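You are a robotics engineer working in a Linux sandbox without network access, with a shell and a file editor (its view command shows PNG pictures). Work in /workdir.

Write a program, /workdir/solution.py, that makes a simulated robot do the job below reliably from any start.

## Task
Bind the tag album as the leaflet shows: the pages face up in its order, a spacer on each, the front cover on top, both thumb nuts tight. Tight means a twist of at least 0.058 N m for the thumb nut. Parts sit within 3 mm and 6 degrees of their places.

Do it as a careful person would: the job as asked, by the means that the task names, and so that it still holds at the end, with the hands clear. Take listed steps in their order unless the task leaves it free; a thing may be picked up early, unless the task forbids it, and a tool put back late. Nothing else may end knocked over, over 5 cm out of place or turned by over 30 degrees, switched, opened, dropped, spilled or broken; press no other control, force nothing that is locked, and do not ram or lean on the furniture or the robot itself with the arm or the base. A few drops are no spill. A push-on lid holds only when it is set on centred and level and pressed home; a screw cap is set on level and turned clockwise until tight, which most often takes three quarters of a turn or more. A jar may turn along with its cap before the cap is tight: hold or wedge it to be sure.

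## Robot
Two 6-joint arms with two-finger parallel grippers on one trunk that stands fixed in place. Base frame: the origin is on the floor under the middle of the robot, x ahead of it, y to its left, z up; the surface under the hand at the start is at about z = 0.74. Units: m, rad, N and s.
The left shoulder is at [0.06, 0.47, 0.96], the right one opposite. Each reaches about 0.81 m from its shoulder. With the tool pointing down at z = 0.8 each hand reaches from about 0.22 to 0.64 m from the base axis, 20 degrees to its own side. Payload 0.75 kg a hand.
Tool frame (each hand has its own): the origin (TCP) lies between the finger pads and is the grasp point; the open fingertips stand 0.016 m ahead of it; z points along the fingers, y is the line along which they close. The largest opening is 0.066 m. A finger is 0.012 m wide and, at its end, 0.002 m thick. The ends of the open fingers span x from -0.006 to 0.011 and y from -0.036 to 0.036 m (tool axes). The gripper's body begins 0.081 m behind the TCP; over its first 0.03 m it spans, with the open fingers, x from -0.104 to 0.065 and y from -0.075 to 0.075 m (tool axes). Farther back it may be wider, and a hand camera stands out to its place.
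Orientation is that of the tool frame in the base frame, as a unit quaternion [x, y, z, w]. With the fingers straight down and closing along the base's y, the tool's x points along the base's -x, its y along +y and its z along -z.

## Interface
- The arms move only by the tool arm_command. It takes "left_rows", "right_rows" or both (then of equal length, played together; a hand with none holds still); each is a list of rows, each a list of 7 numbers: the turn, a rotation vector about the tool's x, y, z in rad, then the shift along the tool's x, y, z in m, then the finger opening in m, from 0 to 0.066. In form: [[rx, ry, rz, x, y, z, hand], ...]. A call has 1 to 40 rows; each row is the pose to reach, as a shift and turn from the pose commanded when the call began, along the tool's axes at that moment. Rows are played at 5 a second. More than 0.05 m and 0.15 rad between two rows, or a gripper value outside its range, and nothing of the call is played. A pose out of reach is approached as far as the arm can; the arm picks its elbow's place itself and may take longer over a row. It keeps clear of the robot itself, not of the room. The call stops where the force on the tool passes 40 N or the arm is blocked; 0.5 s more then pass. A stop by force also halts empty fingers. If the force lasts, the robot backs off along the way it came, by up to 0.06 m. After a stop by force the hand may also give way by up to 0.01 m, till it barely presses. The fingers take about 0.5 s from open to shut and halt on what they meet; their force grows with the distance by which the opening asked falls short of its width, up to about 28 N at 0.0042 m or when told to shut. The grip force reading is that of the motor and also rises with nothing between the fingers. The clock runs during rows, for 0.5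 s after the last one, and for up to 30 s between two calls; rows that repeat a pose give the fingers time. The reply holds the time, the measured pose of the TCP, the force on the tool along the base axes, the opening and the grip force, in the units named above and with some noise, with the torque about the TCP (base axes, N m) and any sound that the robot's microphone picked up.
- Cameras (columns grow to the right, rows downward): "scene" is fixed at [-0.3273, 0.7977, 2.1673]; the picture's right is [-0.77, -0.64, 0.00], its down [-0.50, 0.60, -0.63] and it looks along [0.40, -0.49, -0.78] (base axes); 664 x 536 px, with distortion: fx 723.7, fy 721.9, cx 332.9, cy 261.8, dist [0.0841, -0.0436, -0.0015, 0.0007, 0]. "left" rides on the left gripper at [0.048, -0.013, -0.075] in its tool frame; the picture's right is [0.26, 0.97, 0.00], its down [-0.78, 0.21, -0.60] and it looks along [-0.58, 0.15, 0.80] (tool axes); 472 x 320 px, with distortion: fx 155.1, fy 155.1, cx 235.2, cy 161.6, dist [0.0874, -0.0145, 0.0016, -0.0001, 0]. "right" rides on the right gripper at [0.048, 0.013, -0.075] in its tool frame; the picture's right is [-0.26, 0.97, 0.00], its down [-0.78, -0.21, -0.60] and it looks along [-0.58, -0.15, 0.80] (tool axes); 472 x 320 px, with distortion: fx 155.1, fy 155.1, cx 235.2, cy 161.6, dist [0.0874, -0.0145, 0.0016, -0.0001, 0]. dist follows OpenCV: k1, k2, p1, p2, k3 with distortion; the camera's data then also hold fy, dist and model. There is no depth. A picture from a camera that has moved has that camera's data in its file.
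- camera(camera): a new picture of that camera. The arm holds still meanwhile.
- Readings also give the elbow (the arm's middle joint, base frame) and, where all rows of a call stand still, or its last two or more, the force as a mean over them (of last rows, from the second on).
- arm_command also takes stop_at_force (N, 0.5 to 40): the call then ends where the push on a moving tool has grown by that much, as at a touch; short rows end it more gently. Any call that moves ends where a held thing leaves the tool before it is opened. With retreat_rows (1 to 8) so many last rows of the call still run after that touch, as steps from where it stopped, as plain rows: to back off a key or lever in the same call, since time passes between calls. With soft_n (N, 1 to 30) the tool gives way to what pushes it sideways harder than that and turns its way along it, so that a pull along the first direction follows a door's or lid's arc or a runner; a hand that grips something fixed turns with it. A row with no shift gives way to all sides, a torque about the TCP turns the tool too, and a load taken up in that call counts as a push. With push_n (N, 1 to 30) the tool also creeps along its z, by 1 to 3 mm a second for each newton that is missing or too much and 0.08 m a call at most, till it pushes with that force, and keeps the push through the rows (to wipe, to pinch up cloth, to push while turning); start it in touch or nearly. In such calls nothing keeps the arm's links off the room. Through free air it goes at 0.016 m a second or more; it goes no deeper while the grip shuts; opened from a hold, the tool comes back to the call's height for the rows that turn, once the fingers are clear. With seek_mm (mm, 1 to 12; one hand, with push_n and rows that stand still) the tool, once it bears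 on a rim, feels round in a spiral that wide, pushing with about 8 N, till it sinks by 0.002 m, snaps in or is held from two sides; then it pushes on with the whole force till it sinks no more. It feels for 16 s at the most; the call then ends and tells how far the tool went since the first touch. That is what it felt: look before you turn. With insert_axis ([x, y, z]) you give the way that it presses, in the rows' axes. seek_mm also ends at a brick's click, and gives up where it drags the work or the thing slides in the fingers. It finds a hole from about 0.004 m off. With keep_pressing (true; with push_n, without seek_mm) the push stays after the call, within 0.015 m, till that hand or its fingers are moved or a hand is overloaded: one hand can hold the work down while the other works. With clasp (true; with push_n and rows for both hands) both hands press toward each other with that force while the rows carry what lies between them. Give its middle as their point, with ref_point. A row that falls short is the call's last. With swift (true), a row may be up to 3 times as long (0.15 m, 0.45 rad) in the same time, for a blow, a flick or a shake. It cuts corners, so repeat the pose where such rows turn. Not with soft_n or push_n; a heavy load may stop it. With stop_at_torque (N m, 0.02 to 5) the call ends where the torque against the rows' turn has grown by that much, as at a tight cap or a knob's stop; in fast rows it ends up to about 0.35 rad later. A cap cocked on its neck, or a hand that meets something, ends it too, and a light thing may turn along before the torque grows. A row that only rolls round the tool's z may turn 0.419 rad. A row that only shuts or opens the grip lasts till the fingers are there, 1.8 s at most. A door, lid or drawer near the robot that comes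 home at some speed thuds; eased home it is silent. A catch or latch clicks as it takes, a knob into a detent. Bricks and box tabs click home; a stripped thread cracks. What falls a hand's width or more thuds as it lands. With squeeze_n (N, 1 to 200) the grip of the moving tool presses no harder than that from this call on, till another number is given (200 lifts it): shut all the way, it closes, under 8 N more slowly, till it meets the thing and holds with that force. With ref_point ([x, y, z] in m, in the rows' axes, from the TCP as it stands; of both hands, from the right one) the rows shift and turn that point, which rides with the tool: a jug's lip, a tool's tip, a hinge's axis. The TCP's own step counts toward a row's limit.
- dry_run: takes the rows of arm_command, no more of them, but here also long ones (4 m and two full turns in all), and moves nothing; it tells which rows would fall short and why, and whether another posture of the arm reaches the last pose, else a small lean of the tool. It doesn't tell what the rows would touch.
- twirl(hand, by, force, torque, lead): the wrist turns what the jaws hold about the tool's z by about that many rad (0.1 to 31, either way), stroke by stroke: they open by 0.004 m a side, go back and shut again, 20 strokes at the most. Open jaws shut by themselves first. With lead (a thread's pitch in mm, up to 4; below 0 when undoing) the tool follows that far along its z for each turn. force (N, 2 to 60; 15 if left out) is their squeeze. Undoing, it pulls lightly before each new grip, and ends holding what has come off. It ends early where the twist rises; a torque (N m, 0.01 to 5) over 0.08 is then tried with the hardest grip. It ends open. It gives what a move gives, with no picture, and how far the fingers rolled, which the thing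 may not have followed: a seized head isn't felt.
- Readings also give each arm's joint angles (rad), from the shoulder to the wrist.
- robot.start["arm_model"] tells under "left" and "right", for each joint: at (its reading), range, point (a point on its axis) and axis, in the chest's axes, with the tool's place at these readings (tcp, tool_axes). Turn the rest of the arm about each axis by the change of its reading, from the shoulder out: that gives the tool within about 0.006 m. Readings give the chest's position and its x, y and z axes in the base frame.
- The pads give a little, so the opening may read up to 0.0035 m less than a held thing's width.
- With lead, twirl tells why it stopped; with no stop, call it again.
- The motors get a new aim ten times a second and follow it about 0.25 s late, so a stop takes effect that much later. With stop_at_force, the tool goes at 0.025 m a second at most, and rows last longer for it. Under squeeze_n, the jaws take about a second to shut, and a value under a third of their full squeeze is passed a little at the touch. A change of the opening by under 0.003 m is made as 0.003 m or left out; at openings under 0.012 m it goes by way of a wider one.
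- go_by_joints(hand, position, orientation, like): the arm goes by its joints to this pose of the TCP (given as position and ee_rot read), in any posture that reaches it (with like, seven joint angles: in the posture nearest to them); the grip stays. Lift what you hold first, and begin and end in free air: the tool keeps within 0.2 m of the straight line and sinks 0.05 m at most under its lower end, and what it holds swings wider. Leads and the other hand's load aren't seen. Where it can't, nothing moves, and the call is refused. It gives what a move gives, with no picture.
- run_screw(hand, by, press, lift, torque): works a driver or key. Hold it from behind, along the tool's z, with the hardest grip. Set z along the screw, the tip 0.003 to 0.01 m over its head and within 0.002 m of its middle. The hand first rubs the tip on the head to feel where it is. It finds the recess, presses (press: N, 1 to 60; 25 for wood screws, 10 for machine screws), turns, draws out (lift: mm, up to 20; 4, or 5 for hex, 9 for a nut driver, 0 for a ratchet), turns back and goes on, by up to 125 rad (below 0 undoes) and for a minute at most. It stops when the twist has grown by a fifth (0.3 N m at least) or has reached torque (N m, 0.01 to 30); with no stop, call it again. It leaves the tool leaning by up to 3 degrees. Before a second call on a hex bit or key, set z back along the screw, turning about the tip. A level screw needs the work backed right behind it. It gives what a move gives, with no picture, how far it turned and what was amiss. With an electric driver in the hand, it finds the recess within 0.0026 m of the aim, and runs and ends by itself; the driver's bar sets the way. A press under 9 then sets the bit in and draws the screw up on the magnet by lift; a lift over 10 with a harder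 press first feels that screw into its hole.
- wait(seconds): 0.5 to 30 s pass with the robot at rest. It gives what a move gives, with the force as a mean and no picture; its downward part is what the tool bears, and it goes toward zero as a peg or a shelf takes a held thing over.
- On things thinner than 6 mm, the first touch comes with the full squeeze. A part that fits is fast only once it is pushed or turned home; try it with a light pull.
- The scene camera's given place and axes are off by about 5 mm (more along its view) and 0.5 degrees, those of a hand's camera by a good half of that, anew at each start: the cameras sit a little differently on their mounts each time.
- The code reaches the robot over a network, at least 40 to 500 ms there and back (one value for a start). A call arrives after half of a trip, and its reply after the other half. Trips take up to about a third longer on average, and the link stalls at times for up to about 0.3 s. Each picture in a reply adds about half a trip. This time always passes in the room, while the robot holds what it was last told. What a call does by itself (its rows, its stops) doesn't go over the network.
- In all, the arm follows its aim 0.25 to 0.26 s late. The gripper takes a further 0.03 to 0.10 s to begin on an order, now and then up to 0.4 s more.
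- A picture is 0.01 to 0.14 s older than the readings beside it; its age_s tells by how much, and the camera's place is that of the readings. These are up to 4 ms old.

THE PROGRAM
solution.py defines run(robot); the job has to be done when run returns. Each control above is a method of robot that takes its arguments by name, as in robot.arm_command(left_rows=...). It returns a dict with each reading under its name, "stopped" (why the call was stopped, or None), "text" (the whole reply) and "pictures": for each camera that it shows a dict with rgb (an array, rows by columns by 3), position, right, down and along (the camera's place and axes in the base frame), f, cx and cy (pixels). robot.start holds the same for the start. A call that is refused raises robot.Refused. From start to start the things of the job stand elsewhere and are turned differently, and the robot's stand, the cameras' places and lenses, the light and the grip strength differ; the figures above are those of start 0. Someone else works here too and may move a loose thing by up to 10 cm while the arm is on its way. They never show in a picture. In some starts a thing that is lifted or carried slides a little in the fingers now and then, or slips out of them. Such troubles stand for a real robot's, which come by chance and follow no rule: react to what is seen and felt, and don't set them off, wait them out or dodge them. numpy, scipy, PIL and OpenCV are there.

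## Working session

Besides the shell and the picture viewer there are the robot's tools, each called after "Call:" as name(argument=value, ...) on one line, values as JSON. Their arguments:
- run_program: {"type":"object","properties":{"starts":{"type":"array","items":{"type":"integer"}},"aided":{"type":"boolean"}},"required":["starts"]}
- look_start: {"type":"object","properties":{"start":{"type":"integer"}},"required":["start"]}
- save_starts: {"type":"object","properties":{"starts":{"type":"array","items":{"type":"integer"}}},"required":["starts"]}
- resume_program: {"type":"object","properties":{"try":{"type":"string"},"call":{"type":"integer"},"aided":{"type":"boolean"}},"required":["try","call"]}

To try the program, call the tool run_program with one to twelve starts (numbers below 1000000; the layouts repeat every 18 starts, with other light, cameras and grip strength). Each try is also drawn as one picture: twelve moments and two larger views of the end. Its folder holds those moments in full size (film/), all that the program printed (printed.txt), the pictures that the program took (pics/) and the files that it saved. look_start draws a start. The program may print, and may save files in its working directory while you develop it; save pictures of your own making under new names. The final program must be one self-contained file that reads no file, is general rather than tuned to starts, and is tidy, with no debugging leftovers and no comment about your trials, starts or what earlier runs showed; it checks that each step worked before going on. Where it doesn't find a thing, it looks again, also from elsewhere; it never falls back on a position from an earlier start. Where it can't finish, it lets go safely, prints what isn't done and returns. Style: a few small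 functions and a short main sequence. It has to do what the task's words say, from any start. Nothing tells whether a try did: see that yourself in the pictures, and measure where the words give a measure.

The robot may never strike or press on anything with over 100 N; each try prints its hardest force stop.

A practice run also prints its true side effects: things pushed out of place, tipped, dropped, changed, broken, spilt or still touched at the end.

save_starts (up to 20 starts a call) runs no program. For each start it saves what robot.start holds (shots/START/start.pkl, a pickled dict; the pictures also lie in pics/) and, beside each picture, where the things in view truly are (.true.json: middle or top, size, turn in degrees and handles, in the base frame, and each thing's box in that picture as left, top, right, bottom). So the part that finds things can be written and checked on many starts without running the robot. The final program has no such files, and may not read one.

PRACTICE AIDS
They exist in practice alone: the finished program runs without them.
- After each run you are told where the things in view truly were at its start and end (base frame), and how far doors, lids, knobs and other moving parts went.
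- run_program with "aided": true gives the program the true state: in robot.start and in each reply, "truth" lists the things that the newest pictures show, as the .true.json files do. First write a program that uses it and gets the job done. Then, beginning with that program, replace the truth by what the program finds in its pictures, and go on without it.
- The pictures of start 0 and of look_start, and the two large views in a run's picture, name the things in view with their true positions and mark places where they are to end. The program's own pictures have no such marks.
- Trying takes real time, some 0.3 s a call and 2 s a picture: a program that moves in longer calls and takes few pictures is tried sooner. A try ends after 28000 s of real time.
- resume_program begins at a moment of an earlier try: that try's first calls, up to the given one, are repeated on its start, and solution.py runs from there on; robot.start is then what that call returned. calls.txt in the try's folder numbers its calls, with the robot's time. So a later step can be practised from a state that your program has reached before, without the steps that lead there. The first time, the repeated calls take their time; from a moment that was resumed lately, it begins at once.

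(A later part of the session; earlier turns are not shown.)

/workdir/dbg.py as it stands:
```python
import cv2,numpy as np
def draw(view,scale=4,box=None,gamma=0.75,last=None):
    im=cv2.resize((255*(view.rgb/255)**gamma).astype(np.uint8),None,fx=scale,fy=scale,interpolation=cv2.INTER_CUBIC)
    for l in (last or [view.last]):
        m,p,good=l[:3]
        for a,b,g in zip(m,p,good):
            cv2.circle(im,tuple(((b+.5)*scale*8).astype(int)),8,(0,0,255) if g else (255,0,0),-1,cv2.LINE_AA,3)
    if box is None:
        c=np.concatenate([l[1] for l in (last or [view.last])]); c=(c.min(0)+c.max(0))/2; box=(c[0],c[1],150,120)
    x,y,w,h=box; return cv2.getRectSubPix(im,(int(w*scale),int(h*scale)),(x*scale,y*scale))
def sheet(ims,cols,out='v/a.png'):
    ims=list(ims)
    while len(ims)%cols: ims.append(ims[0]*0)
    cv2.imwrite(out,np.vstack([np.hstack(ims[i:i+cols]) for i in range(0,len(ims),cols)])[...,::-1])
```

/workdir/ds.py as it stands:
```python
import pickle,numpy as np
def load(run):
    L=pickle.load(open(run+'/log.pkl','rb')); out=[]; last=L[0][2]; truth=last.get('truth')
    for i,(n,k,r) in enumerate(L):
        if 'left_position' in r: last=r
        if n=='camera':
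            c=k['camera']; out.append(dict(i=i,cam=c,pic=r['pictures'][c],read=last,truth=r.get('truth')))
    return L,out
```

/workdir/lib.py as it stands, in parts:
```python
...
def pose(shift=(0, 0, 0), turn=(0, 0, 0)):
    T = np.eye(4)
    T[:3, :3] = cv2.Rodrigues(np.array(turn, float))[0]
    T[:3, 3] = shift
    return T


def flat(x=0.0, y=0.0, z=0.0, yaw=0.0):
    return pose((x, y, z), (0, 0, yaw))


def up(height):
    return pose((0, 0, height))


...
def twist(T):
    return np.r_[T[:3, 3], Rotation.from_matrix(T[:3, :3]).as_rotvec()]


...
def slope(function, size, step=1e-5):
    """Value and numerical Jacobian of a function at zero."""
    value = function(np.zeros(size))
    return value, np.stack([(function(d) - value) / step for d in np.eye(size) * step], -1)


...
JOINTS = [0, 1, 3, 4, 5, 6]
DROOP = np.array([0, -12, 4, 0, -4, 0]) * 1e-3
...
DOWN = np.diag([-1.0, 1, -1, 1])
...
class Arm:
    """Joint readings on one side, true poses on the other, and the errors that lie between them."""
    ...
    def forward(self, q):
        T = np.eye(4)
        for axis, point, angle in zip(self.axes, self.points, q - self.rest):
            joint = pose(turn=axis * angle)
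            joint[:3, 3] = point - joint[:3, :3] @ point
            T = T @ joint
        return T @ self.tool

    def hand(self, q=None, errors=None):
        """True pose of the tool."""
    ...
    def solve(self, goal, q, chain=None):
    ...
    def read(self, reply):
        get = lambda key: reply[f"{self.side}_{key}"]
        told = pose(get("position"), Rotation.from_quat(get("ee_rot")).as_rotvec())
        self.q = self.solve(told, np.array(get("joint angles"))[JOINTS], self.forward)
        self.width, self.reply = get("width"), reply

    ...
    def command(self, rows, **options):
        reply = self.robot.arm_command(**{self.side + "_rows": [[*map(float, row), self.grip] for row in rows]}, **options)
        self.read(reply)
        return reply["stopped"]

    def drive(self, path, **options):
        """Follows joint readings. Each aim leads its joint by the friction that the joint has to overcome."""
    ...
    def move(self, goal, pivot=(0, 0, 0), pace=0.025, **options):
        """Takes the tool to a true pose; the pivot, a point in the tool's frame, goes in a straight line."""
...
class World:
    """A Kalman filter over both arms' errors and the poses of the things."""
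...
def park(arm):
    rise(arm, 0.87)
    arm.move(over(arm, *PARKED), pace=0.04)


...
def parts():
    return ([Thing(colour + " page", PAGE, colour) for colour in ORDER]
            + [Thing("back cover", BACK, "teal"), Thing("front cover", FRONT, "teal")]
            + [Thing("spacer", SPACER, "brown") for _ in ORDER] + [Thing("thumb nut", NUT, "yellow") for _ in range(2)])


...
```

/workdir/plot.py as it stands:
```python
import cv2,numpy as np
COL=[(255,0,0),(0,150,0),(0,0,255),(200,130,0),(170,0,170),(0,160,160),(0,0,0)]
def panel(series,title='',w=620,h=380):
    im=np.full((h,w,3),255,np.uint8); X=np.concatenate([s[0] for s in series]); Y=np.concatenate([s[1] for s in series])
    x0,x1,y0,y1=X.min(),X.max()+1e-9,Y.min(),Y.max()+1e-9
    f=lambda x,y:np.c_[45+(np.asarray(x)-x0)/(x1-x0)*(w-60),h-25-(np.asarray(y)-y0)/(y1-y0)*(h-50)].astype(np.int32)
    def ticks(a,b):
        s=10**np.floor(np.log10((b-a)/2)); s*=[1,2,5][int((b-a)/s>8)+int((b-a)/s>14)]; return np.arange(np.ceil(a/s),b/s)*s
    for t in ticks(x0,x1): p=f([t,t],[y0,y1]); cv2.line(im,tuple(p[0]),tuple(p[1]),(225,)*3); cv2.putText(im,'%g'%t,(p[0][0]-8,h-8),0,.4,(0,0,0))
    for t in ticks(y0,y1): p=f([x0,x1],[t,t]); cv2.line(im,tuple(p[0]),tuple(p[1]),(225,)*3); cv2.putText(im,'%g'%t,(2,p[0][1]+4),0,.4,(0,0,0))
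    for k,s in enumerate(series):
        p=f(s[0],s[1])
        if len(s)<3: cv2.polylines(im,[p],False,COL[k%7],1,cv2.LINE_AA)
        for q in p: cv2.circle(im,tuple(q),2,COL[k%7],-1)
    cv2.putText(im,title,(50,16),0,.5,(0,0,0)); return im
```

```bash
cd /workdir; cat > t27.py <<'E'
from t17 import *
from plot import *
O=pickle.load(open('runs/010_start3/sys.pkl','rb')); c0,q0=O[0][1],O[0][2]
class R: start=pickle.load(open('shots/3/start.pkl','rb'))
a=Arm(R,'left',np.zeros(21))
T=a.forward(q0)
def f(d):
    U=a.forward(q0+d); return np.r_[U[:3,3],Rotation.from_matrix(U[:3,:3]@T[:3,:3].T).as_rotvec()]
J=slope(f,6)[1]; print(J*1e3)
ims=[];im2=[];im3=[]
for j in range(6):
    S=[o for o in O if o[0]==j]
    C=np.array([o[1]-c0 for o in S])*1e3; Q=np.array([o[2]-q0 for o in S])*1e3; tau=np.array([J.T@np.r_[o[4],o[5]] for o in S])
    ims.append(panel([(C[:,j]-Q[:,j],tau[:,j],1)],f'joint {j}: tau vs c-q',480,300))
    P=np.array([f(o[2]-q0)[:3] for o in S])*1e3
    im2.append(panel([(np.arange(len(S)),P[:,k]) for k in range(3)],f'joint {j}: xyz',480,300))
sheet(ims+im2,4)
E
python3 t27.py
```

```text
[[ -468.7   -66.3  -146.4  -163.7   -93.6    -0.1]
 [ -247.9   125.1   276.4   -86.9   176.4     0. ]
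 [    0.   -530.2  -276.8     0.3     1.      0. ]
 [    0.    883.7   883.7  -433.5   883.3     4.2]
 [    0.    468.1   468.1   818.5   468.8    -3.6]
 [-1000.      0.      0.    377.1    -2.   1000. ]]
```

View /workdir/v/a.png

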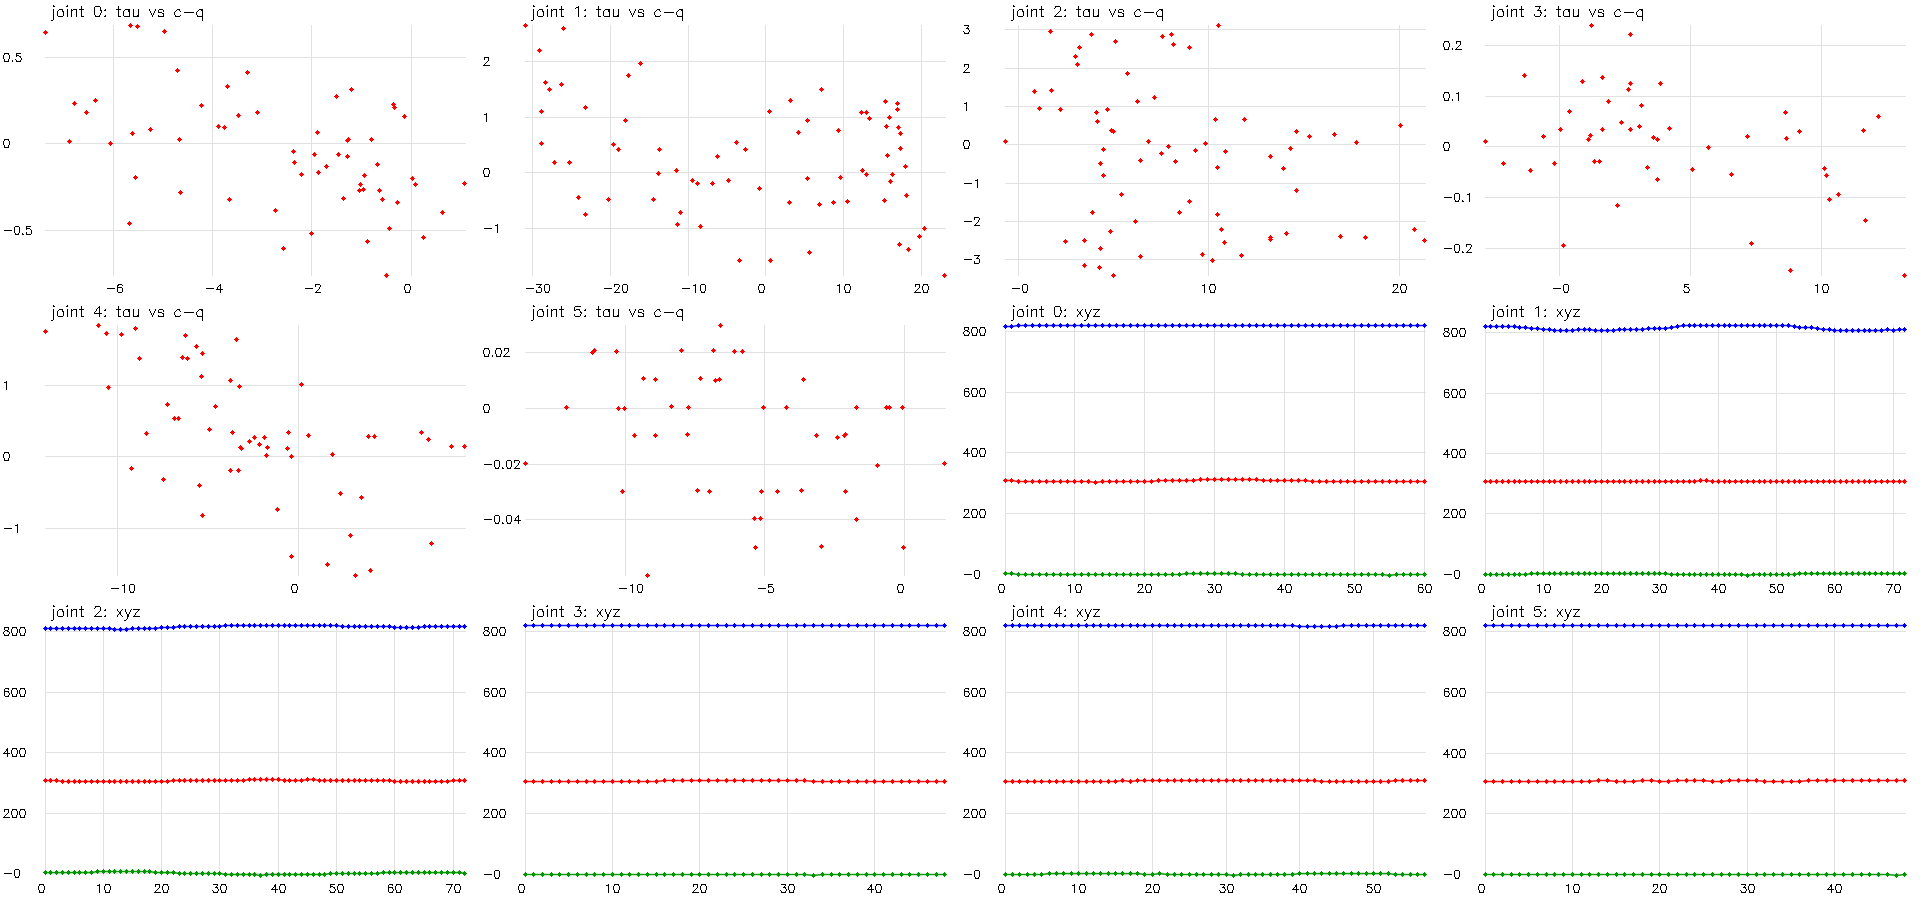

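```bash
cd /workdir; cat > solution.py <<'E'
import sys
sys.path.insert(0,'/workdir')
from dev import *
from lib import *
def run(robot):
    W=World(robot,parts()); a=W.arms[0]; park(W.arms[1]); out=[]
    a.move(flat(0.31,0.0,0.85,1.5)@DOWN); a.move(flat(0.31,0.0,0.82,1.5)@DOWN)
    c=a.q+a.lead
    def go(new,tag,n=2):
        nonlocal c
        row=np.roll(twist(inv(a.forward(c))@a.forward(new)),3); a.command([row]*n); c=new
        r=a.reply; out.append((tag,c.copy(),a.q.copy(),r['clock'],np.array(r['left_joint angles'])[JOINTS],r['left_position'],r['left_ee_rot'],r['left_elbow']))
    c0=a.q+DROOP
    for k in range(25): go(c0,-1)
    for k in range(10):
        a.read(robot.wait(seconds=1.0)); r=a.reply; out.append((-1,c.copy(),a.q.copy(),r['clock'],np.array(r['left_joint angles'])[JOINTS],r['left_position'],r['left_ee_rot'],r['left_elbow']))
    for j in range(6):
        amp=[12,40,30,18,21,18][j]; st=[1.5,4,3,2,3,2][j]
        seq=np.r_[np.arange(0,amp,st),np.arange(amp,-amp,-st),np.arange(-amp,amp,st),np.arange(amp,-amp,-st),np.arange(-amp,0.1,st)]
        for v in seq: go(c0+np.eye(6)[j]*v*1e-3,j)
    pickle.dump(out,open('sys.pkl','wb'))
E
cat > t25.py <<'E'
import pickle,numpy as np,sys
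from plot import *; from dbg import sheet
O=pickle.load(open(f'runs/{sys.argv[1]}/sys.pkl','rb')); c0,q0=O[0][1],O[0][4]; print(q0)
ims=[]
for j in range(6):
    C=np.array([o[1]-c0 for o in O if o[0]==j])*1e3; Q=np.array([o[4]-q0 for o in O if o[0]==j])*1e3
    ims.append(panel([(np.arange(len(Q)),Q[:,k]) for k in range(6)]+[(np.arange(len(Q)),C[:,j],1)],f'joint {j}: raw q (r g b or mag cy), c black'))
for f,t in ((lambda o:o[4]-q0,'idle raw'),(lambda o:o[2]-q0,'idle ik'),(lambda o:np.r_[np.subtract(o[5],O[0][5]),np.subtract(o[7],O[0][7])],'idle tcp, elbow')):
    Q=np.array([f(o) for o in O if o[0]==-1])*1e3
    ims.append(panel([(np.arange(len(Q)),Q[:,k]) for k in range(6)],t))
sheet(ims,3)
E
```

```text
(no output)
```

Call:
run_program(starts=[3], aided=true)

```text
start 3: the program ran to its end; ended at 557 s after 468 calls; force stops 0; side effects: none; picture: runs/011_start3/film.png
truly, at the start (base frame, m): back cover middle [0.43, 0.043, 0.767], turned -86.0 degrees; album page middle [0.511, 0.348, 0.76], turned -87.0 degrees; spine spacer middle [0.319, 0.207, 0.758], turned -87.0 degrees; album page middle [0.325, -0.28, 0.76], turned -90.0 degrees; spine spacer middle [0.419, 0.212, 0.758], turned -87.0 degrees; album page middle [0.312, 0.337, 0.76], turned -87.0 degrees; spine spacer middle [0.519, 0.218, 0.758], turned -87.0 degrees; album page middle [0.425, -0.28, 0.76], turned -90.0 degrees; spine spacer middle [0.325, -0.15, 0.758], turned -90.0 degrees; album page middle [0.412, 0.342, 0.76], turned -87.0 degrees; spine spacer middle [0.425, -0.15, 0.758], turned -90.0 degrees; front cover middle [0.525, -0.28, 0.757], turned -90.0 degrees; thumb nut middle [0.5, -0.155, 0.755], turned 90.0 degrees; thumb nut middle [0.551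, -0.17, 0.755], turned -83.0 degrees; page board middle [0.414, 0.307, 0.748], turned -87.0 degrees; cover board middle [0.425, -0.245, 0.748], turned -90.0 degrees
truly, at the end (base frame, m): back cover middle [0.43, 0.043, 0.767], turned -86.0 degrees; album page middle [0.511, 0.348, 0.76], turned -87.0 degrees; spine spacer middle [0.319, 0.207, 0.758], turned -87.0 degrees; album page middle [0.325, -0.28, 0.76], turned -90.0 degrees; spine spacer middle [0.419, 0.212, 0.758], turned -87.0 degrees; album page middle [0.312, 0.337, 0.76], turned -87.0 degrees; spine spacer middle [0.519, 0.218, 0.758], turned -87.0 degrees; album page middle [0.425, -0.28, 0.76], turned -90.0 degrees; spine spacer middle [0.325, -0.15, 0.758], turned -90.0 degrees; album page middle [0.412, 0.342, 0.76], turned -87.0 degrees; spine spacer middle [0.425, -0.15, 0.758], turned -90.0 degrees; front cover middle [0.525, -0.28, 0.757], turned -90.0 degrees; thumb nut middle [0.5, -0.155, 0.755], turned 90.0 degrees; thumb nut middle [0.551, -0.17, 0.755], turned -83.0 degrees; cover board middle [0.425, -0.245, 0.748], turned -90.0 degrees; page board middle [0.414, 0.307, 0.748], turned -87.0 degrees
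```

```bash
cd /workdir; python3 t25.py 011_start3
```

```text
[ 1.086  0.784  1.173 -0.007  1.192  2.588]
```

View /workdir/v/a.png

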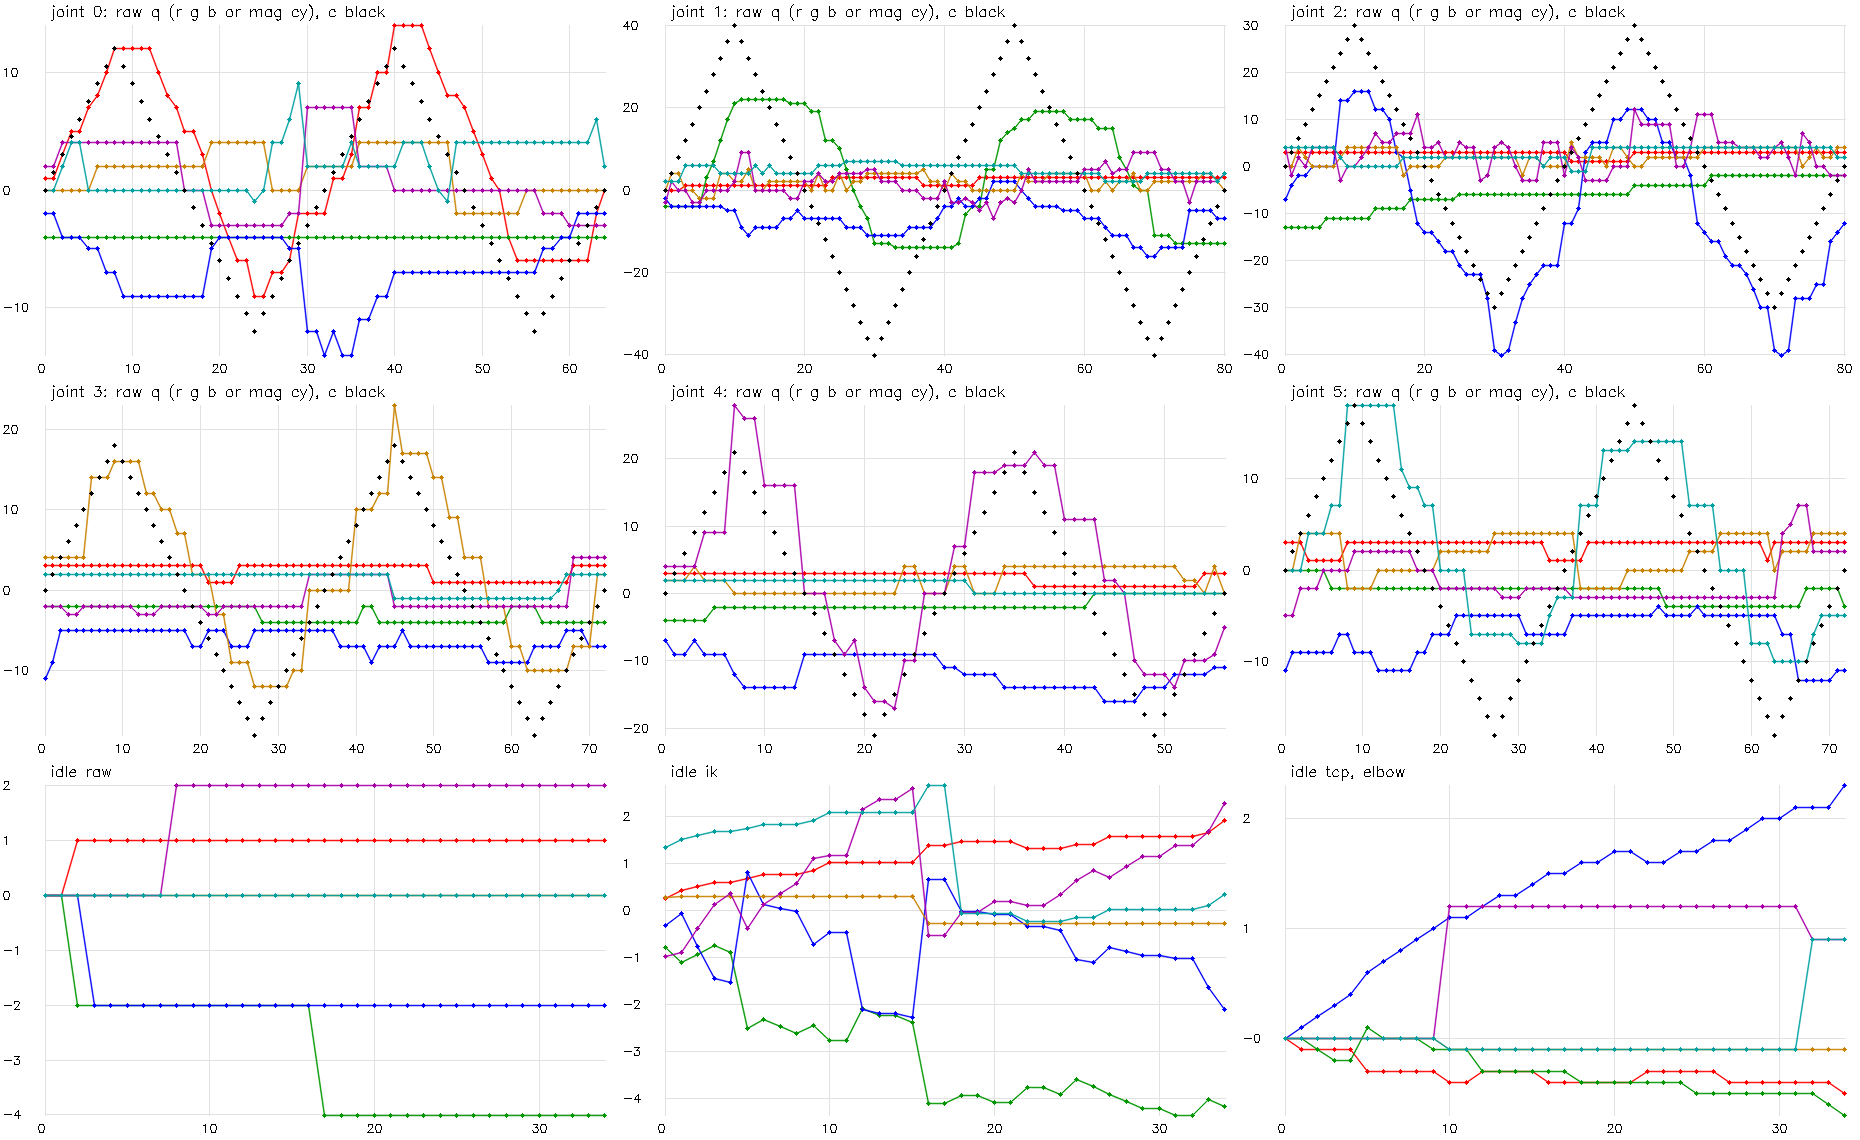

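```bash
cd /workdir; cat > solution.py <<'E'
import sys
sys.path.insert(0,'/workdir')
from dev import *
from lib import *
def run(robot):
    W=World(robot,parts()); a=W.arms[0]; park(W.arms[1]); out=[]
    a.move(flat(0.31,0.0,0.85,1.5)@DOWN); a.move(flat(0.31,0.0,0.82,1.5)@DOWN)
    c=a.q+a.lead
    def go(new,tag,wig=(0.04,-0.04,0.04,0,0)):
        nonlocal c
        a.command([np.roll(twist(inv(a.forward(c))@a.forward(new+np.eye(6)[5]*w)),3) for w in wig]); c=new
        r=a.reply; out.append((tag,c.copy(),a.q.copy(),r['clock'],np.array(r['left_joint angles'])[JOINTS],r['left_position'],r['left_ee_rot'],r['left_elbow']))
    c0=a.q+DROOP
    for k in range(15): go(c0,-1)
    for j in range(6):
        amp=[12,40,30,18,21,18][j]; st=[1.5,4,3,2,3,2][j]
        seq=np.r_[np.arange(0,amp,st),np.arange(amp,-amp,-st),np.arange(-amp,amp,st),np.arange(amp,-0.1,-st)]
        for v in seq: go(c0+np.eye(6)[j]*v*1e-3,j)
    pickle.dump(out,open('sys.pkl','wb'))
E
```

```text
(no output)
```

Call:
run_program(starts=[3], aided=true)

```text
start 3: the program ran to its end; ended at 609 s after 342 calls; force stops 0; side effects: none; picture: runs/012_start3/film.png
truly, at the start (base frame, m): back cover middle [0.43, 0.043, 0.767], turned -86.0 degrees; album page middle [0.511, 0.348, 0.76], turned -87.0 degrees; spine spacer middle [0.319, 0.207, 0.758], turned -87.0 degrees; album page middle [0.325, -0.28, 0.76], turned -90.0 degrees; spine spacer middle [0.419, 0.212, 0.758], turned -87.0 degrees; album page middle [0.312, 0.337, 0.76], turned -87.0 degrees; spine spacer middle [0.519, 0.218, 0.758], turned -87.0 degrees; album page middle [0.425, -0.28, 0.76], turned -90.0 degrees; spine spacer middle [0.325, -0.15, 0.758], turned -90.0 degrees; album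 page middle [0.412, 0.342, 0.76], turned -87.0 degrees; spine spacer middle [0.425, -0.15, 0.758], turned -90.0 degrees; front cover middle [0.525, -0.28, 0.757], turned -90.0 degrees; thumb nut middle [0.5, -0.155, 0.755], turned 90.0 degrees; thumb nut middle [0.551, -0.17, 0.755], turned -83.0 degrees; page board middle [0.414, 0.307, 0.748], turned -87.0 degrees; cover board middle [0.425, -0.245, 0.748], turned -90.0 degrees
truly, at the end (base frame, m): back cover middle [0.43, 0.043, 0.767], turned -86.0 degrees; album page middle [0.511, 0.348, 0.76], turned -87.0 degrees; spine spacer middle [0.319, 0.207, 0.758], turned -87.0 degrees; album page middle [0.325, -0.28, 0.76], turned -90.0 degrees; spine spacer middle [0.419, 0.212, 0.758], turned -87.0 degrees; album page middle [0.312, 0.337, 0.76], turned -87.0 degrees; spine spacer middle [0.519, 0.218, 0.758], turned -87.0 degrees; album page middle [0.425, -0.28, 0.76], turned -90.0 degrees; spine spacer middle [0.325, -0.15, 0.758], turned -90.0 degrees; album page middle [0.412, 0.342, 0.76], turned -87.0 degrees; spine spacer middle [0.425, -0.15, 0.758], turned -90.0 degrees; front cover middle [0.525, -0.28, 0.757], turned -90.0 degrees; thumb nut middle [0.5, -0.155, 0.755], turned 90.0 degrees; thumb nut middle [0.551, -0.17, 0.755], turned -83.0 degrees; cover board middle [0.425, -0.245, 0.748], turned -90.0 degrees; page board middle [0.414, 0.307, 0.748], turned -87.0 degrees
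```

```bash
cd /workdir; python3 t25.py 012_start3
```

```text
[ 1.086  0.787  1.169 -0.005  1.196  2.588]
```

View /workdir/v/a.png

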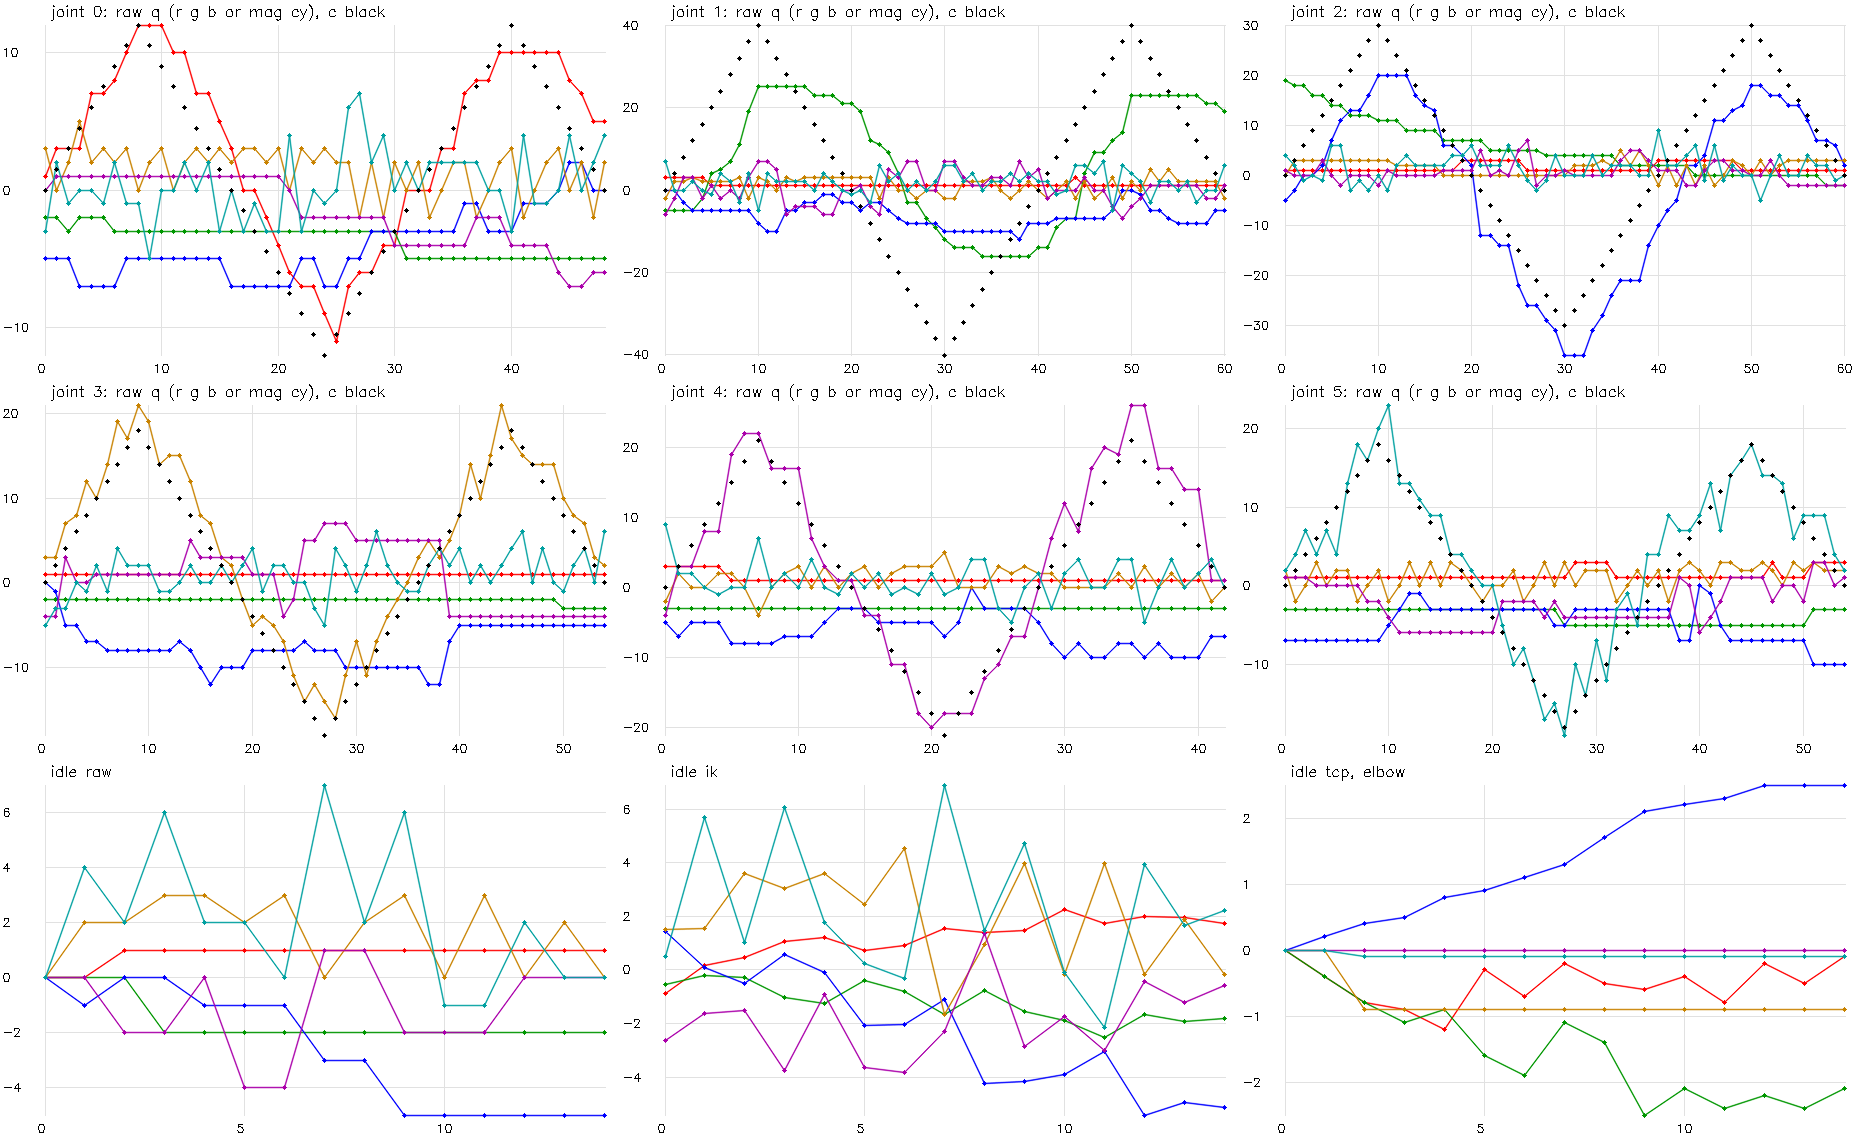

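```bash
cd /workdir; cat > solution.py <<'E'
import sys
sys.path.insert(0,'/workdir')
from dev import *
from lib import *
def run(robot):
    W=World(robot,parts()); out=[]
    for a in W.arms: park(a)
    for a,x,y in((W.arms[0],0.30,0.0),(W.arms[1],0.35,0.0)):
        G=flat(x,y,0.83,1.5)@DOWN; a.move(up(0.02)@G)
        def err():
            p,J=slope(lambda d:a.hand(a.q+d)[:3,3],6); e=p-G[:3,3]; t=J[:,1]/J[2,1]
            K=J[:2]-np.outer(t[:2],J[2]); return (e-t*e[2])[:2],e[2],K,J
        for rep in range(24):
            js=[[0,4],[0,2],[3,4]][rep%3]; rec=[]
            a.move(pose((0,0.018,0.006))@G); a.move(up(0.009)@G)
            e,z,K,J=err(); rec.append((*e,z))
            a.drive([a.q+np.eye(6)[1]*(0.003-z)/J[2,1]])
            for k in range(6):
                e,z,K,J=err(); rec.append((*e,z))
                if norm(e)<0.0005: break
                d=np.zeros(6); d[js]=np.linalg.solve(K[:,js],-e); a.drive([a.q+d])
            for k in range(2):
                e,z,K,J=err(); a.drive([a.q+np.eye(6)[1]*-0.003/J[2,1]]); e,z,K,J=err(); rec.append((*e,z))
            out.append((a.side,js,np.array(rec)*1e3))
        park(a)
    pickle.dump(out,open('sys.pkl','wb'))
E
cat > t28.py <<'E'
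import pickle,numpy as np,sys
from numpy.linalg import norm
O=pickle.load(open(f'runs/{sys.argv[1]}/sys.pkl','rb'))
for side in('left','right'):
  for js in sorted(set(tuple(o[1]) for o in O)):
    print(side,js)
    for s,j,r in O:
        if s==side and tuple(j)==js: print('  ',' '.join('%.1f'%norm(x[:2]) for x in r[:-2]),'| z %.1f |'%r[-3,2],' '.join('%.1f(%.1f)'%(norm(x[:2]),x[2]) for x in r[-2:]))
E
```

```text
(no output)
```

Call:
run_program(starts=[3], aided=true)

```text
start 3: the program ran to its end; ended at 610 s after 427 calls; force stops 0; side effects: none; picture: runs/013_start3/film.png
truly, at the start (base frame, m): back cover middle [0.43, 0.043, 0.767], turned -86.0 degrees; album page middle [0.511, 0.348, 0.76], turned -87.0 degrees; spine spacer middle [0.319, 0.207, 0.758], turned -87.0 degrees; album page middle [0.325, -0.28, 0.76], turned -90.0 degrees; spine spacer middle [0.419, 0.212, 0.758], turned -87.0 degrees; album page middle [0.312, 0.337, 0.76], turned -87.0 degrees; spine spacer middle [0.519, 0.218, 0.758], turned -87.0 degrees; album page middle [0.425, -0.28, 0.76], turned -90.0 degrees; spine spacer middle [0.325, -0.15, 0.758], turned -90.0 degrees; album page middle [0.412, 0.342, 0.76], turned -87.0 degrees; spine spacer middle [0.425, -0.15, 0.758], turned -90.0 degrees; front cover middle [0.525, -0.28, 0.757], turned -90.0 degrees; thumb nut middle [0.5, -0.155, 0.755], turned 90.0 degrees; thumb nut middle [0.551, -0.17, 0.755], turned -83.0 degrees; page board middle [0.414, 0.307, 0.748], turned -87.0 degrees; cover board middle [0.425, -0.245, 0.748], turned -90.0 degrees
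truly, at the end (base frame, m): back cover middle [0.43, 0.043, 0.767], turned -86.0 degrees; album page middle [0.511, 0.348, 0.76], turned -87.0 degrees; spine spacer middle [0.319, 0.207, 0.758], turned -87.0 degrees; album page middle [0.325, -0.28, 0.76], turned -90.0 degrees; spine spacer middle [0.419, 0.212, 0.758], turned -87.0 degrees; album page middle [0.312, 0.337, 0.76], turned -87.0 degrees; spine spacer middle [0.519, 0.218, 0.758], turned -87.0 degrees; album page middle [0.425, -0.28, 0.76], turned -90.0 degrees; spine spacer middle [0.325, -0.15, 0.758], turned -90.0 degrees; album page middle [0.412, 0.342, 0.76], turned -87.0 degrees; spine spacer middle [0.425, -0.15, 0.758], turned -90.0 degrees; front cover middle [0.525, -0.28, 0.757], turned -90.0 degrees; thumb nut middle [0.5, -0.155, 0.755], turned 90.0 degrees; thumb nut middle [0.551, -0.17, 0.755], turned -83.0 degrees; page board middle [0.414, 0.307, 0.748], turned -87.0 degrees; cover board middle [0.425, -0.245, 0.748], turned -90.0 degrees
```

```bash
cd /workdir; python3 t28.py 013_start3
```

```text
left (0, 2)
   0.9 0.9 1.0 1.6 4.3 1.0 0.5 | z -1.5 | 0.4(-1.5) 0.6(-7.2)
   2.2 1.3 2.3 1.4 1.1 2.3 1.6 | z 2.7 | 0.5(2.6) 0.7(-0.7)
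   0.8 0.8 1.0 2.6 0.8 0.6 0.5 | z -0.7 | 1.1(-4.0) 1.6(-4.2)
   0.4 0.2 | z 5.0 | 0.5(3.4) 2.0(0.6)
   3.0 2.7 1.1 0.9 0.5 | z 5.9 | 1.9(2.5) 1.8(-2.7)
   2.7 2.5 2.8 1.4 2.4 2.0 1.7 | z 0.3 | 1.2(1.3) 2.3(-2.1)
   2.2 1.2 0.3 | z 3.8 | 1.6(1.8) 2.3(-1.5)
   4.0 3.7 1.4 0.7 0.5 | z 4.6 | 0.3(-3.8) 1.1(-8.1)
left (0, 4)
   1.1 2.2 0.7 0.2 | z 3.0 | 1.3(-3.3) 1.0(-4.6)
   3.1 2.9 1.1 1.1 0.9 1.0 0.3 | z 2.5 | 0.1(-2.5) 1.1(-6.3)
   1.7 2.3 2.7 1.7 1.1 1.4 0.8 | z 2.4 | 0.8(-2.1) 0.9(-3.4)
   7.1 6.5 2.2 0.6 1.1 0.7 0.7 | z 3.4 | 1.8(-3.7) 1.4(-4.2)
   5.4 5.5 1.5 0.6 1.2 3.2 1.4 | z 3.2 | 1.2(-2.4) 1.3(-5.5)
   4.9 5.4 0.5 | z 8.4 | 2.5(3.5) 3.1(3.6)
   2.0 1.5 2.0 0.5 | z 3.3 | 1.0(1.7) 1.2(0.3)
   2.9 2.4 1.3 1.2 0.4 | z 1.3 | 0.6(-4.2) 0.8(-4.5)
left (3, 4)
   3.7 3.2 0.1 | z 2.3 | 1.4(2.4) 1.0(-3.6)
   3.5 3.0 1.2 1.1 2.3 1.2 0.7 | z 4.1 | 2.2(0.4) 2.1(-3.8)
   5.4 5.4 1.2 0.5 | z 1.3 | 0.3(0.3) 0.5(-5.7)
   4.0 4.0 0.8 0.8 0.6 1.7 0.5 | z 1.7 | 1.5(-3.7) 2.1(-4.6)
   4.2 3.0 1.3 0.5 0.8 0.7 0.5 | z 2.0 | 1.0(0.8) 1.6(0.8)
   7.2 7.1 2.0 0.9 0.4 | z 1.5 | 2.0(-2.8) 2.0(-7.9)
   2.6 2.2 0.7 0.3 | z 3.4 | 0.6(-0.4) 0.6(-2.7)
   1.2 1.3 0.4 | z 2.4 | 0.8(-1.2) 1.2(-4.0)
right (0, 2)
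   5.6 5.9 3.2 1.4 0.6 0.3 | z 7.0 | 0.6(3.7) 1.4(-1.6)
   3.2 2.3 0.9 0.2 | z 3.0 | 0.4(2.6) 0.5(-0.7)
   2.2 2.9 2.3 1.3 1.2 0.1 | z 6.4 | 1.0(1.3) 1.4(0.5)
   2.0 2.0 0.7 0.8 1.2 1.6 1.6 | z 3.6 | 1.2(-1.1) 0.5(-3.2)
   2.7 2.4 1.4 1.1 0.7 0.4 | z 0.0 | 0.5(-6.0) 0.4(-13.2)
   2.1 3.5 2.9 1.7 0.2 | z 3.4 | 0.2(-2.2) 0.3(-7.8)
   2.5 2.8 0.6 1.1 0.3 | z 1.5 | 1.1(-2.9) 1.6(-5.3)
   2.1 3.6 1.8 1.4 1.5 0.6 1.1 | z 2.8 | 1.5(-3.8) 1.6(-4.8)
right (0, 4)
   2.1 3.2 0.5 0.4 | z 2.9 | 0.8(-0.7) 1.2(-3.7)
   2.2 2.9 0.8 0.7 1.0 1.1 0.5 | z 0.7 | 1.1(-6.3) 1.2(-10.3)
   3.9 4.3 1.2 0.8 0.5 | z 4.8 | 0.2(-2.0) 0.3(-2.4)
   2.9 3.0 1.1 0.3 | z 0.3 | 1.9(-5.0) 2.1(-9.2)
   1.8 0.9 0.7 0.6 0.3 | z -3.6 | 0.8(-7.0) 0.5(-8.4)
   2.1 3.3 1.8 0.6 0.6 0.5 | z 0.6 | 0.9(-4.0) 1.4(-10.1)
   1.6 2.0 1.3 1.1 1.4 1.7 0.1 | z -4.2 | 0.2(-12.9) 0.5(-18.5)
   2.1 2.8 0.9 1.5 0.5 1.8 0.4 | z -0.9 | 0.2(-13.4) 0.4(-14.2)
right (3, 4)
   1.8 3.6 0.7 0.8 1.1 0.6 0.7 | z 2.7 | 0.1(-2.1) 0.1(-7.8)
   3.4 4.1 0.5 | z 1.5 | 0.8(1.4) 0.6(-0.5)
   2.4 2.3 1.7 0.5 | z -3.4 | 0.7(-5.1) 0.6(-7.3)
   1.1 1.5 1.0 0.9 0.9 0.4 | z -2.6 | 1.0(-2.9) 1.1(-4.3)
   0.9 1.4 1.1 0.9 0.7 0.5 | z -0.2 | 2.3(-3.9) 2.5(-6.7)
   1.8 2.6 0.8 1.1 0.8 1.8 1.0 | z -7.1 | 0.7(-7.3) 0.5(-7.7)
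   2.2 2.5 0.3 | z 1.3 | 1.2(-4.1) 1.3(-5.9)
   1.6 1.6 0.7 0.5 | z -1.2 | 1.0(-3.5) 1.1(-8.5)
```

```bash
cd /workdir; cat > solution.py <<'E'
import sys
sys.path.insert(0,'/workdir')
from dev import *
from lib import *
def run(robot):
    W=World(robot,parts()); a=W.arms[0]; park(W.arms[1]); out=[]
    a.move(flat(0.31,0.0,0.87,1.5)@DOWN); a.move(flat(0.31,0.0,0.84,1.5)@DOWN)
    def rec(tag):
        r=a.reply; out.append((tag,np.array(r['left_joint angles'])[JOINTS],r['left_position'],a.q,r['clock']))
    Z=lambda z,roll=0,x=0:[0,0,roll,x,0,z]
    for tag,rows,kw in [('updown 20 2rows',[Z(-0.02),Z(-0.02),Z(0),Z(0),Z(0)],{}),
                     ('updown 20 slow',[Z(-0.02),Z(-0.02)]+[Z(-z) for z in np.linspace(0.018,0,10)]+[Z(0)]*2,{}),
                     ('updown 45 fast',[Z(-0.045),Z(-0.045),Z(0),Z(0),Z(0)],{}),
                     ('updown 20 + roll',[Z(-0.02),Z(-0.02),Z(0),Z(0,0.14),Z(0),Z(0,0.14),Z(0),Z(0),Z(0)],{}),
                     ('updown 20 force',[Z(-0.02),Z(-0.02),Z(0),Z(0),Z(0)],dict(stop_at_force=39)),
                     ('diag 20',[Z(-0.02,0,-0.02),Z(-0.02,0,-0.02),Z(0),Z(0),Z(0)],{}),
                     ('diag2 20',[Z(-0.02,0,0.02),Z(-0.02,0,0.02),Z(0),Z(0),Z(0)],{}),
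                     ('updown 3',[Z(-0.003),Z(-0.003),Z(0),Z(0),Z(0)],{}),
                     ('updown 0.5',[Z(-0.0005),Z(-0.0005),Z(0),Z(0),Z(0)],{}),
                     ('updown 1.2',[Z(-0.0012),Z(-0.0012),Z(0),Z(0),Z(0)],{}),
                     ]:
        for k in range(14): a.command(rows,**kw); rec(tag)
    P,Q=a.reply['left_position'],a.reply['left_ee_rot']
    for k in range(14):
        robot.go_by_joints(hand='left',position=list(np.add(P,(0,0,0.02))),orientation=Q)
        a.read(robot.go_by_joints(hand='left',position=P,orientation=Q)); rec('joints')
    print(a.reply['text'][:300])
    pickle.dump(out,open('sys.pkl','wb'))
E
cat > t29.py <<'E'
import pickle,numpy as np,sys
np.set_printoptions(precision=1,suppress=True,linewidth=200)
O=pickle.load(open(f'runs/{sys.argv[1]}/sys.pkl','rb'))
for tag in dict.fromkeys(o[0] for o in O):
    S=[o for o in O if o[0]==tag][1:]; Q=np.array([o[1] for o in S])*1e3; P=np.array([o[2] for o in S])*1e3
    print('%-18s'%tag,'q',Q.mean(0),'sd',Q.std(0),'p',P.mean(0),'sd',P.std(0),'dt %.1f'%np.diff([o[4] for o in S]).mean())
    if len(sys.argv)>2: print((Q-Q.mean(0)).round().T)
E
```

```text
(no output)
```

Call:
run_program(starts=[3], aided=true)

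```text
start 3: the program ran to its end; ended at 338 s after 171 calls; force stops 0; side effects: none; picture: runs/014_start3/film.png
truly, at the start (base frame, m): back cover middle [0.43, 0.043, 0.767], turned -86.0 degrees; album page middle [0.511, 0.348, 0.76], turned -87.0 degrees; spine spacer middle [0.319, 0.207, 0.758], turned -87.0 degrees; album page middle [0.325, -0.28, 0.76], turned -90.0 degrees; spine spacer middle [0.419, 0.212, 0.758], turned -87.0 degrees; album page middle [0.312, 0.337, 0.76], turned -87.0 degrees; spine spacer middle [0.519, 0.218, 0.758], turned -87.0 degrees; album page middle [0.425, -0.28, 0.76], turned -90.0 degrees; spine spacer middle [0.325, -0.15, 0.758], turned -90.0 degrees; album page middle [0.412, 0.342, 0.76], turned -87.0 degrees; spine spacer middle [0.425, -0.15, 0.758], turned -90.0 degrees; front cover middle [0.525, -0.28, 0.757], turned -90.0 degrees; thumb nut middle [0.5, -0.155, 0.755], turned 90.0 degrees; thumb nut middle [0.551, -0.17, 0.755], turned -83.0 degrees; page board middle [0.414, 0.307, 0.748], turned -87.0 degrees; cover board middle [0.425, -0.245, 0.748], turned -90.0 degrees
truly, at the end (base frame, m): back cover middle [0.43, 0.043, 0.767], turned -86.0 degrees; album page middle [0.511, 0.348, 0.76], turned -87.0 degrees; spine spacer middle [0.319, 0.207, 0.758], turned -87.0 degrees; album page middle [0.325, -0.28, 0.76], turned -90.0 degrees; spine spacer middle [0.419, 0.212, 0.758], turned -87.0 degrees; album page middle [0.312, 0.337, 0.76], turned -87.0 degrees; spine spacer middle [0.519, 0.218, 0.758], turned -87.0 degrees; album page middle [0.425, -0.28, 0.76], turned -90.0 degrees; spine spacer middle [0.325, -0.15, 0.758], turned -90.0 degrees; album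 page middle [0.412, 0.342, 0.76], turned -87.0 degrees; spine spacer middle [0.425, -0.15, 0.758], turned -90.0 degrees; front cover middle [0.525, -0.28, 0.757], turned -90.0 degrees; thumb nut middle [0.5, -0.155, 0.755], turned 90.0 degrees; thumb nut middle [0.551, -0.17, 0.755], turned -83.0 degrees; cover board middle [0.425, -0.245, 0.748], turned -90.0 degrees; page board middle [0.414, 0.307, 0.748], turned -87.0 degrees
clock: 337.9
left_position: [0.3043, 0.0051, 0.8236]
left_ee_rot: [-0.681, 0.732, 0.018, 0.008]
left_wrist_force: [0.8, -2.8, 2.8]
left_ft_torque: [0.19, 0.13, 0.03]
left_width: 0.0659
left_grasp_force: 0.0
left_joint angles: [1.089, 0.78, 0.0, 1.159, -0.007, 1.241, 2.588]
left_elbow: [0.177, 0.2448
```

```bash
cd /workdir; python3 t29.py 014_start3
```

```text
updown 20 2rows    q [1091.3  754.8 1159.8   -9.  1236.  2589.7] sd [1.3 3.8 6.7 0.  4.2 1.3] p [306.1   1.2 836.7] sd [0.6 1.3 1.2] dt 1.8
updown 20 slow     q [1091.   759.9 1157.8   -9.  1236.9 2590. ] sd [0.  1.  3.7 0.  2.7 0. ] p [306.2   1.4 834.7] sd [0.3 0.6 1. ] dt 3.6
updown 45 fast     q [1090.8  757.4 1146.5   -9.  1243.7 2589.7] sd [ 2.2  9.7 19.2  0.  10.   2.1] p [307.1  -0.9 839.4] sd [1.3 2.6 1.6] dt 1.8
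updown 20 + roll   q [1090.2  769.8 1156.8   -7.9 1237.8 2584.4] sd [1.  1.3 4.3 1.6 3.7 3.8] p [305.7   2.5 829.8] sd [0.4 0.7 1.4] dt 2.6
updown 20 force    q [1090.7  764.4 1155.5   -7.2 1239.7 2589.2] sd [2.3 1.1 8.1 0.5 5.  2.1] p [305.6   1.6 832.9] sd [1.2 1.5 2.4] dt 3.0
diag 20            q [1085.9  754.5 1169.7   -7.  1237.6 2584. ] sd [ 1.8  6.8 12.6  0.   5.4  1.8] p [306.6   5.  834.3] sd [1.5 1.5 1.3] dt 1.8
diag2 20           q [1089.6  795.  1148.6   -7.  1244.8 2588.9] sd [2.3 2.  7.  0.  4.8 1.9] p [304.4   4.5 818.7] sd [1.2 1.5 1.6] dt 1.8
updown 3           q [1089.9  789.2 1157.2   -7.  1240.8 2589.1] sd [1.  3.3 4.7 0.  2.  1. ] p [304.    5.3 819.5] sd [0.2 0.7 0.6] dt 1.8
updown 0.5         q [1089.   780.5 1160.8   -7.  1237.  2588. ] sd [0.  1.8 1.9 0.  0.  0. ] p [304.5   4.8 823.1] sd [0.3 0.6 1.3] dt 1.8
updown 1.2         q [1089.   775.8 1161.4   -7.  1236.8 2588. ] sd [0.  1.3 1.3 0.  0.8 0. ] p [304.9   4.4 825.4] sd [0.1 0.1 0.2] dt 1.8
joints             q [1089.   780.  1159.8   -7.  1241.8 2588. ] sd [0. 0. 1. 0. 1. 0.] p [304.3   5.2 823.6] sd [0.2 0.2 0.3] dt 2.0
```

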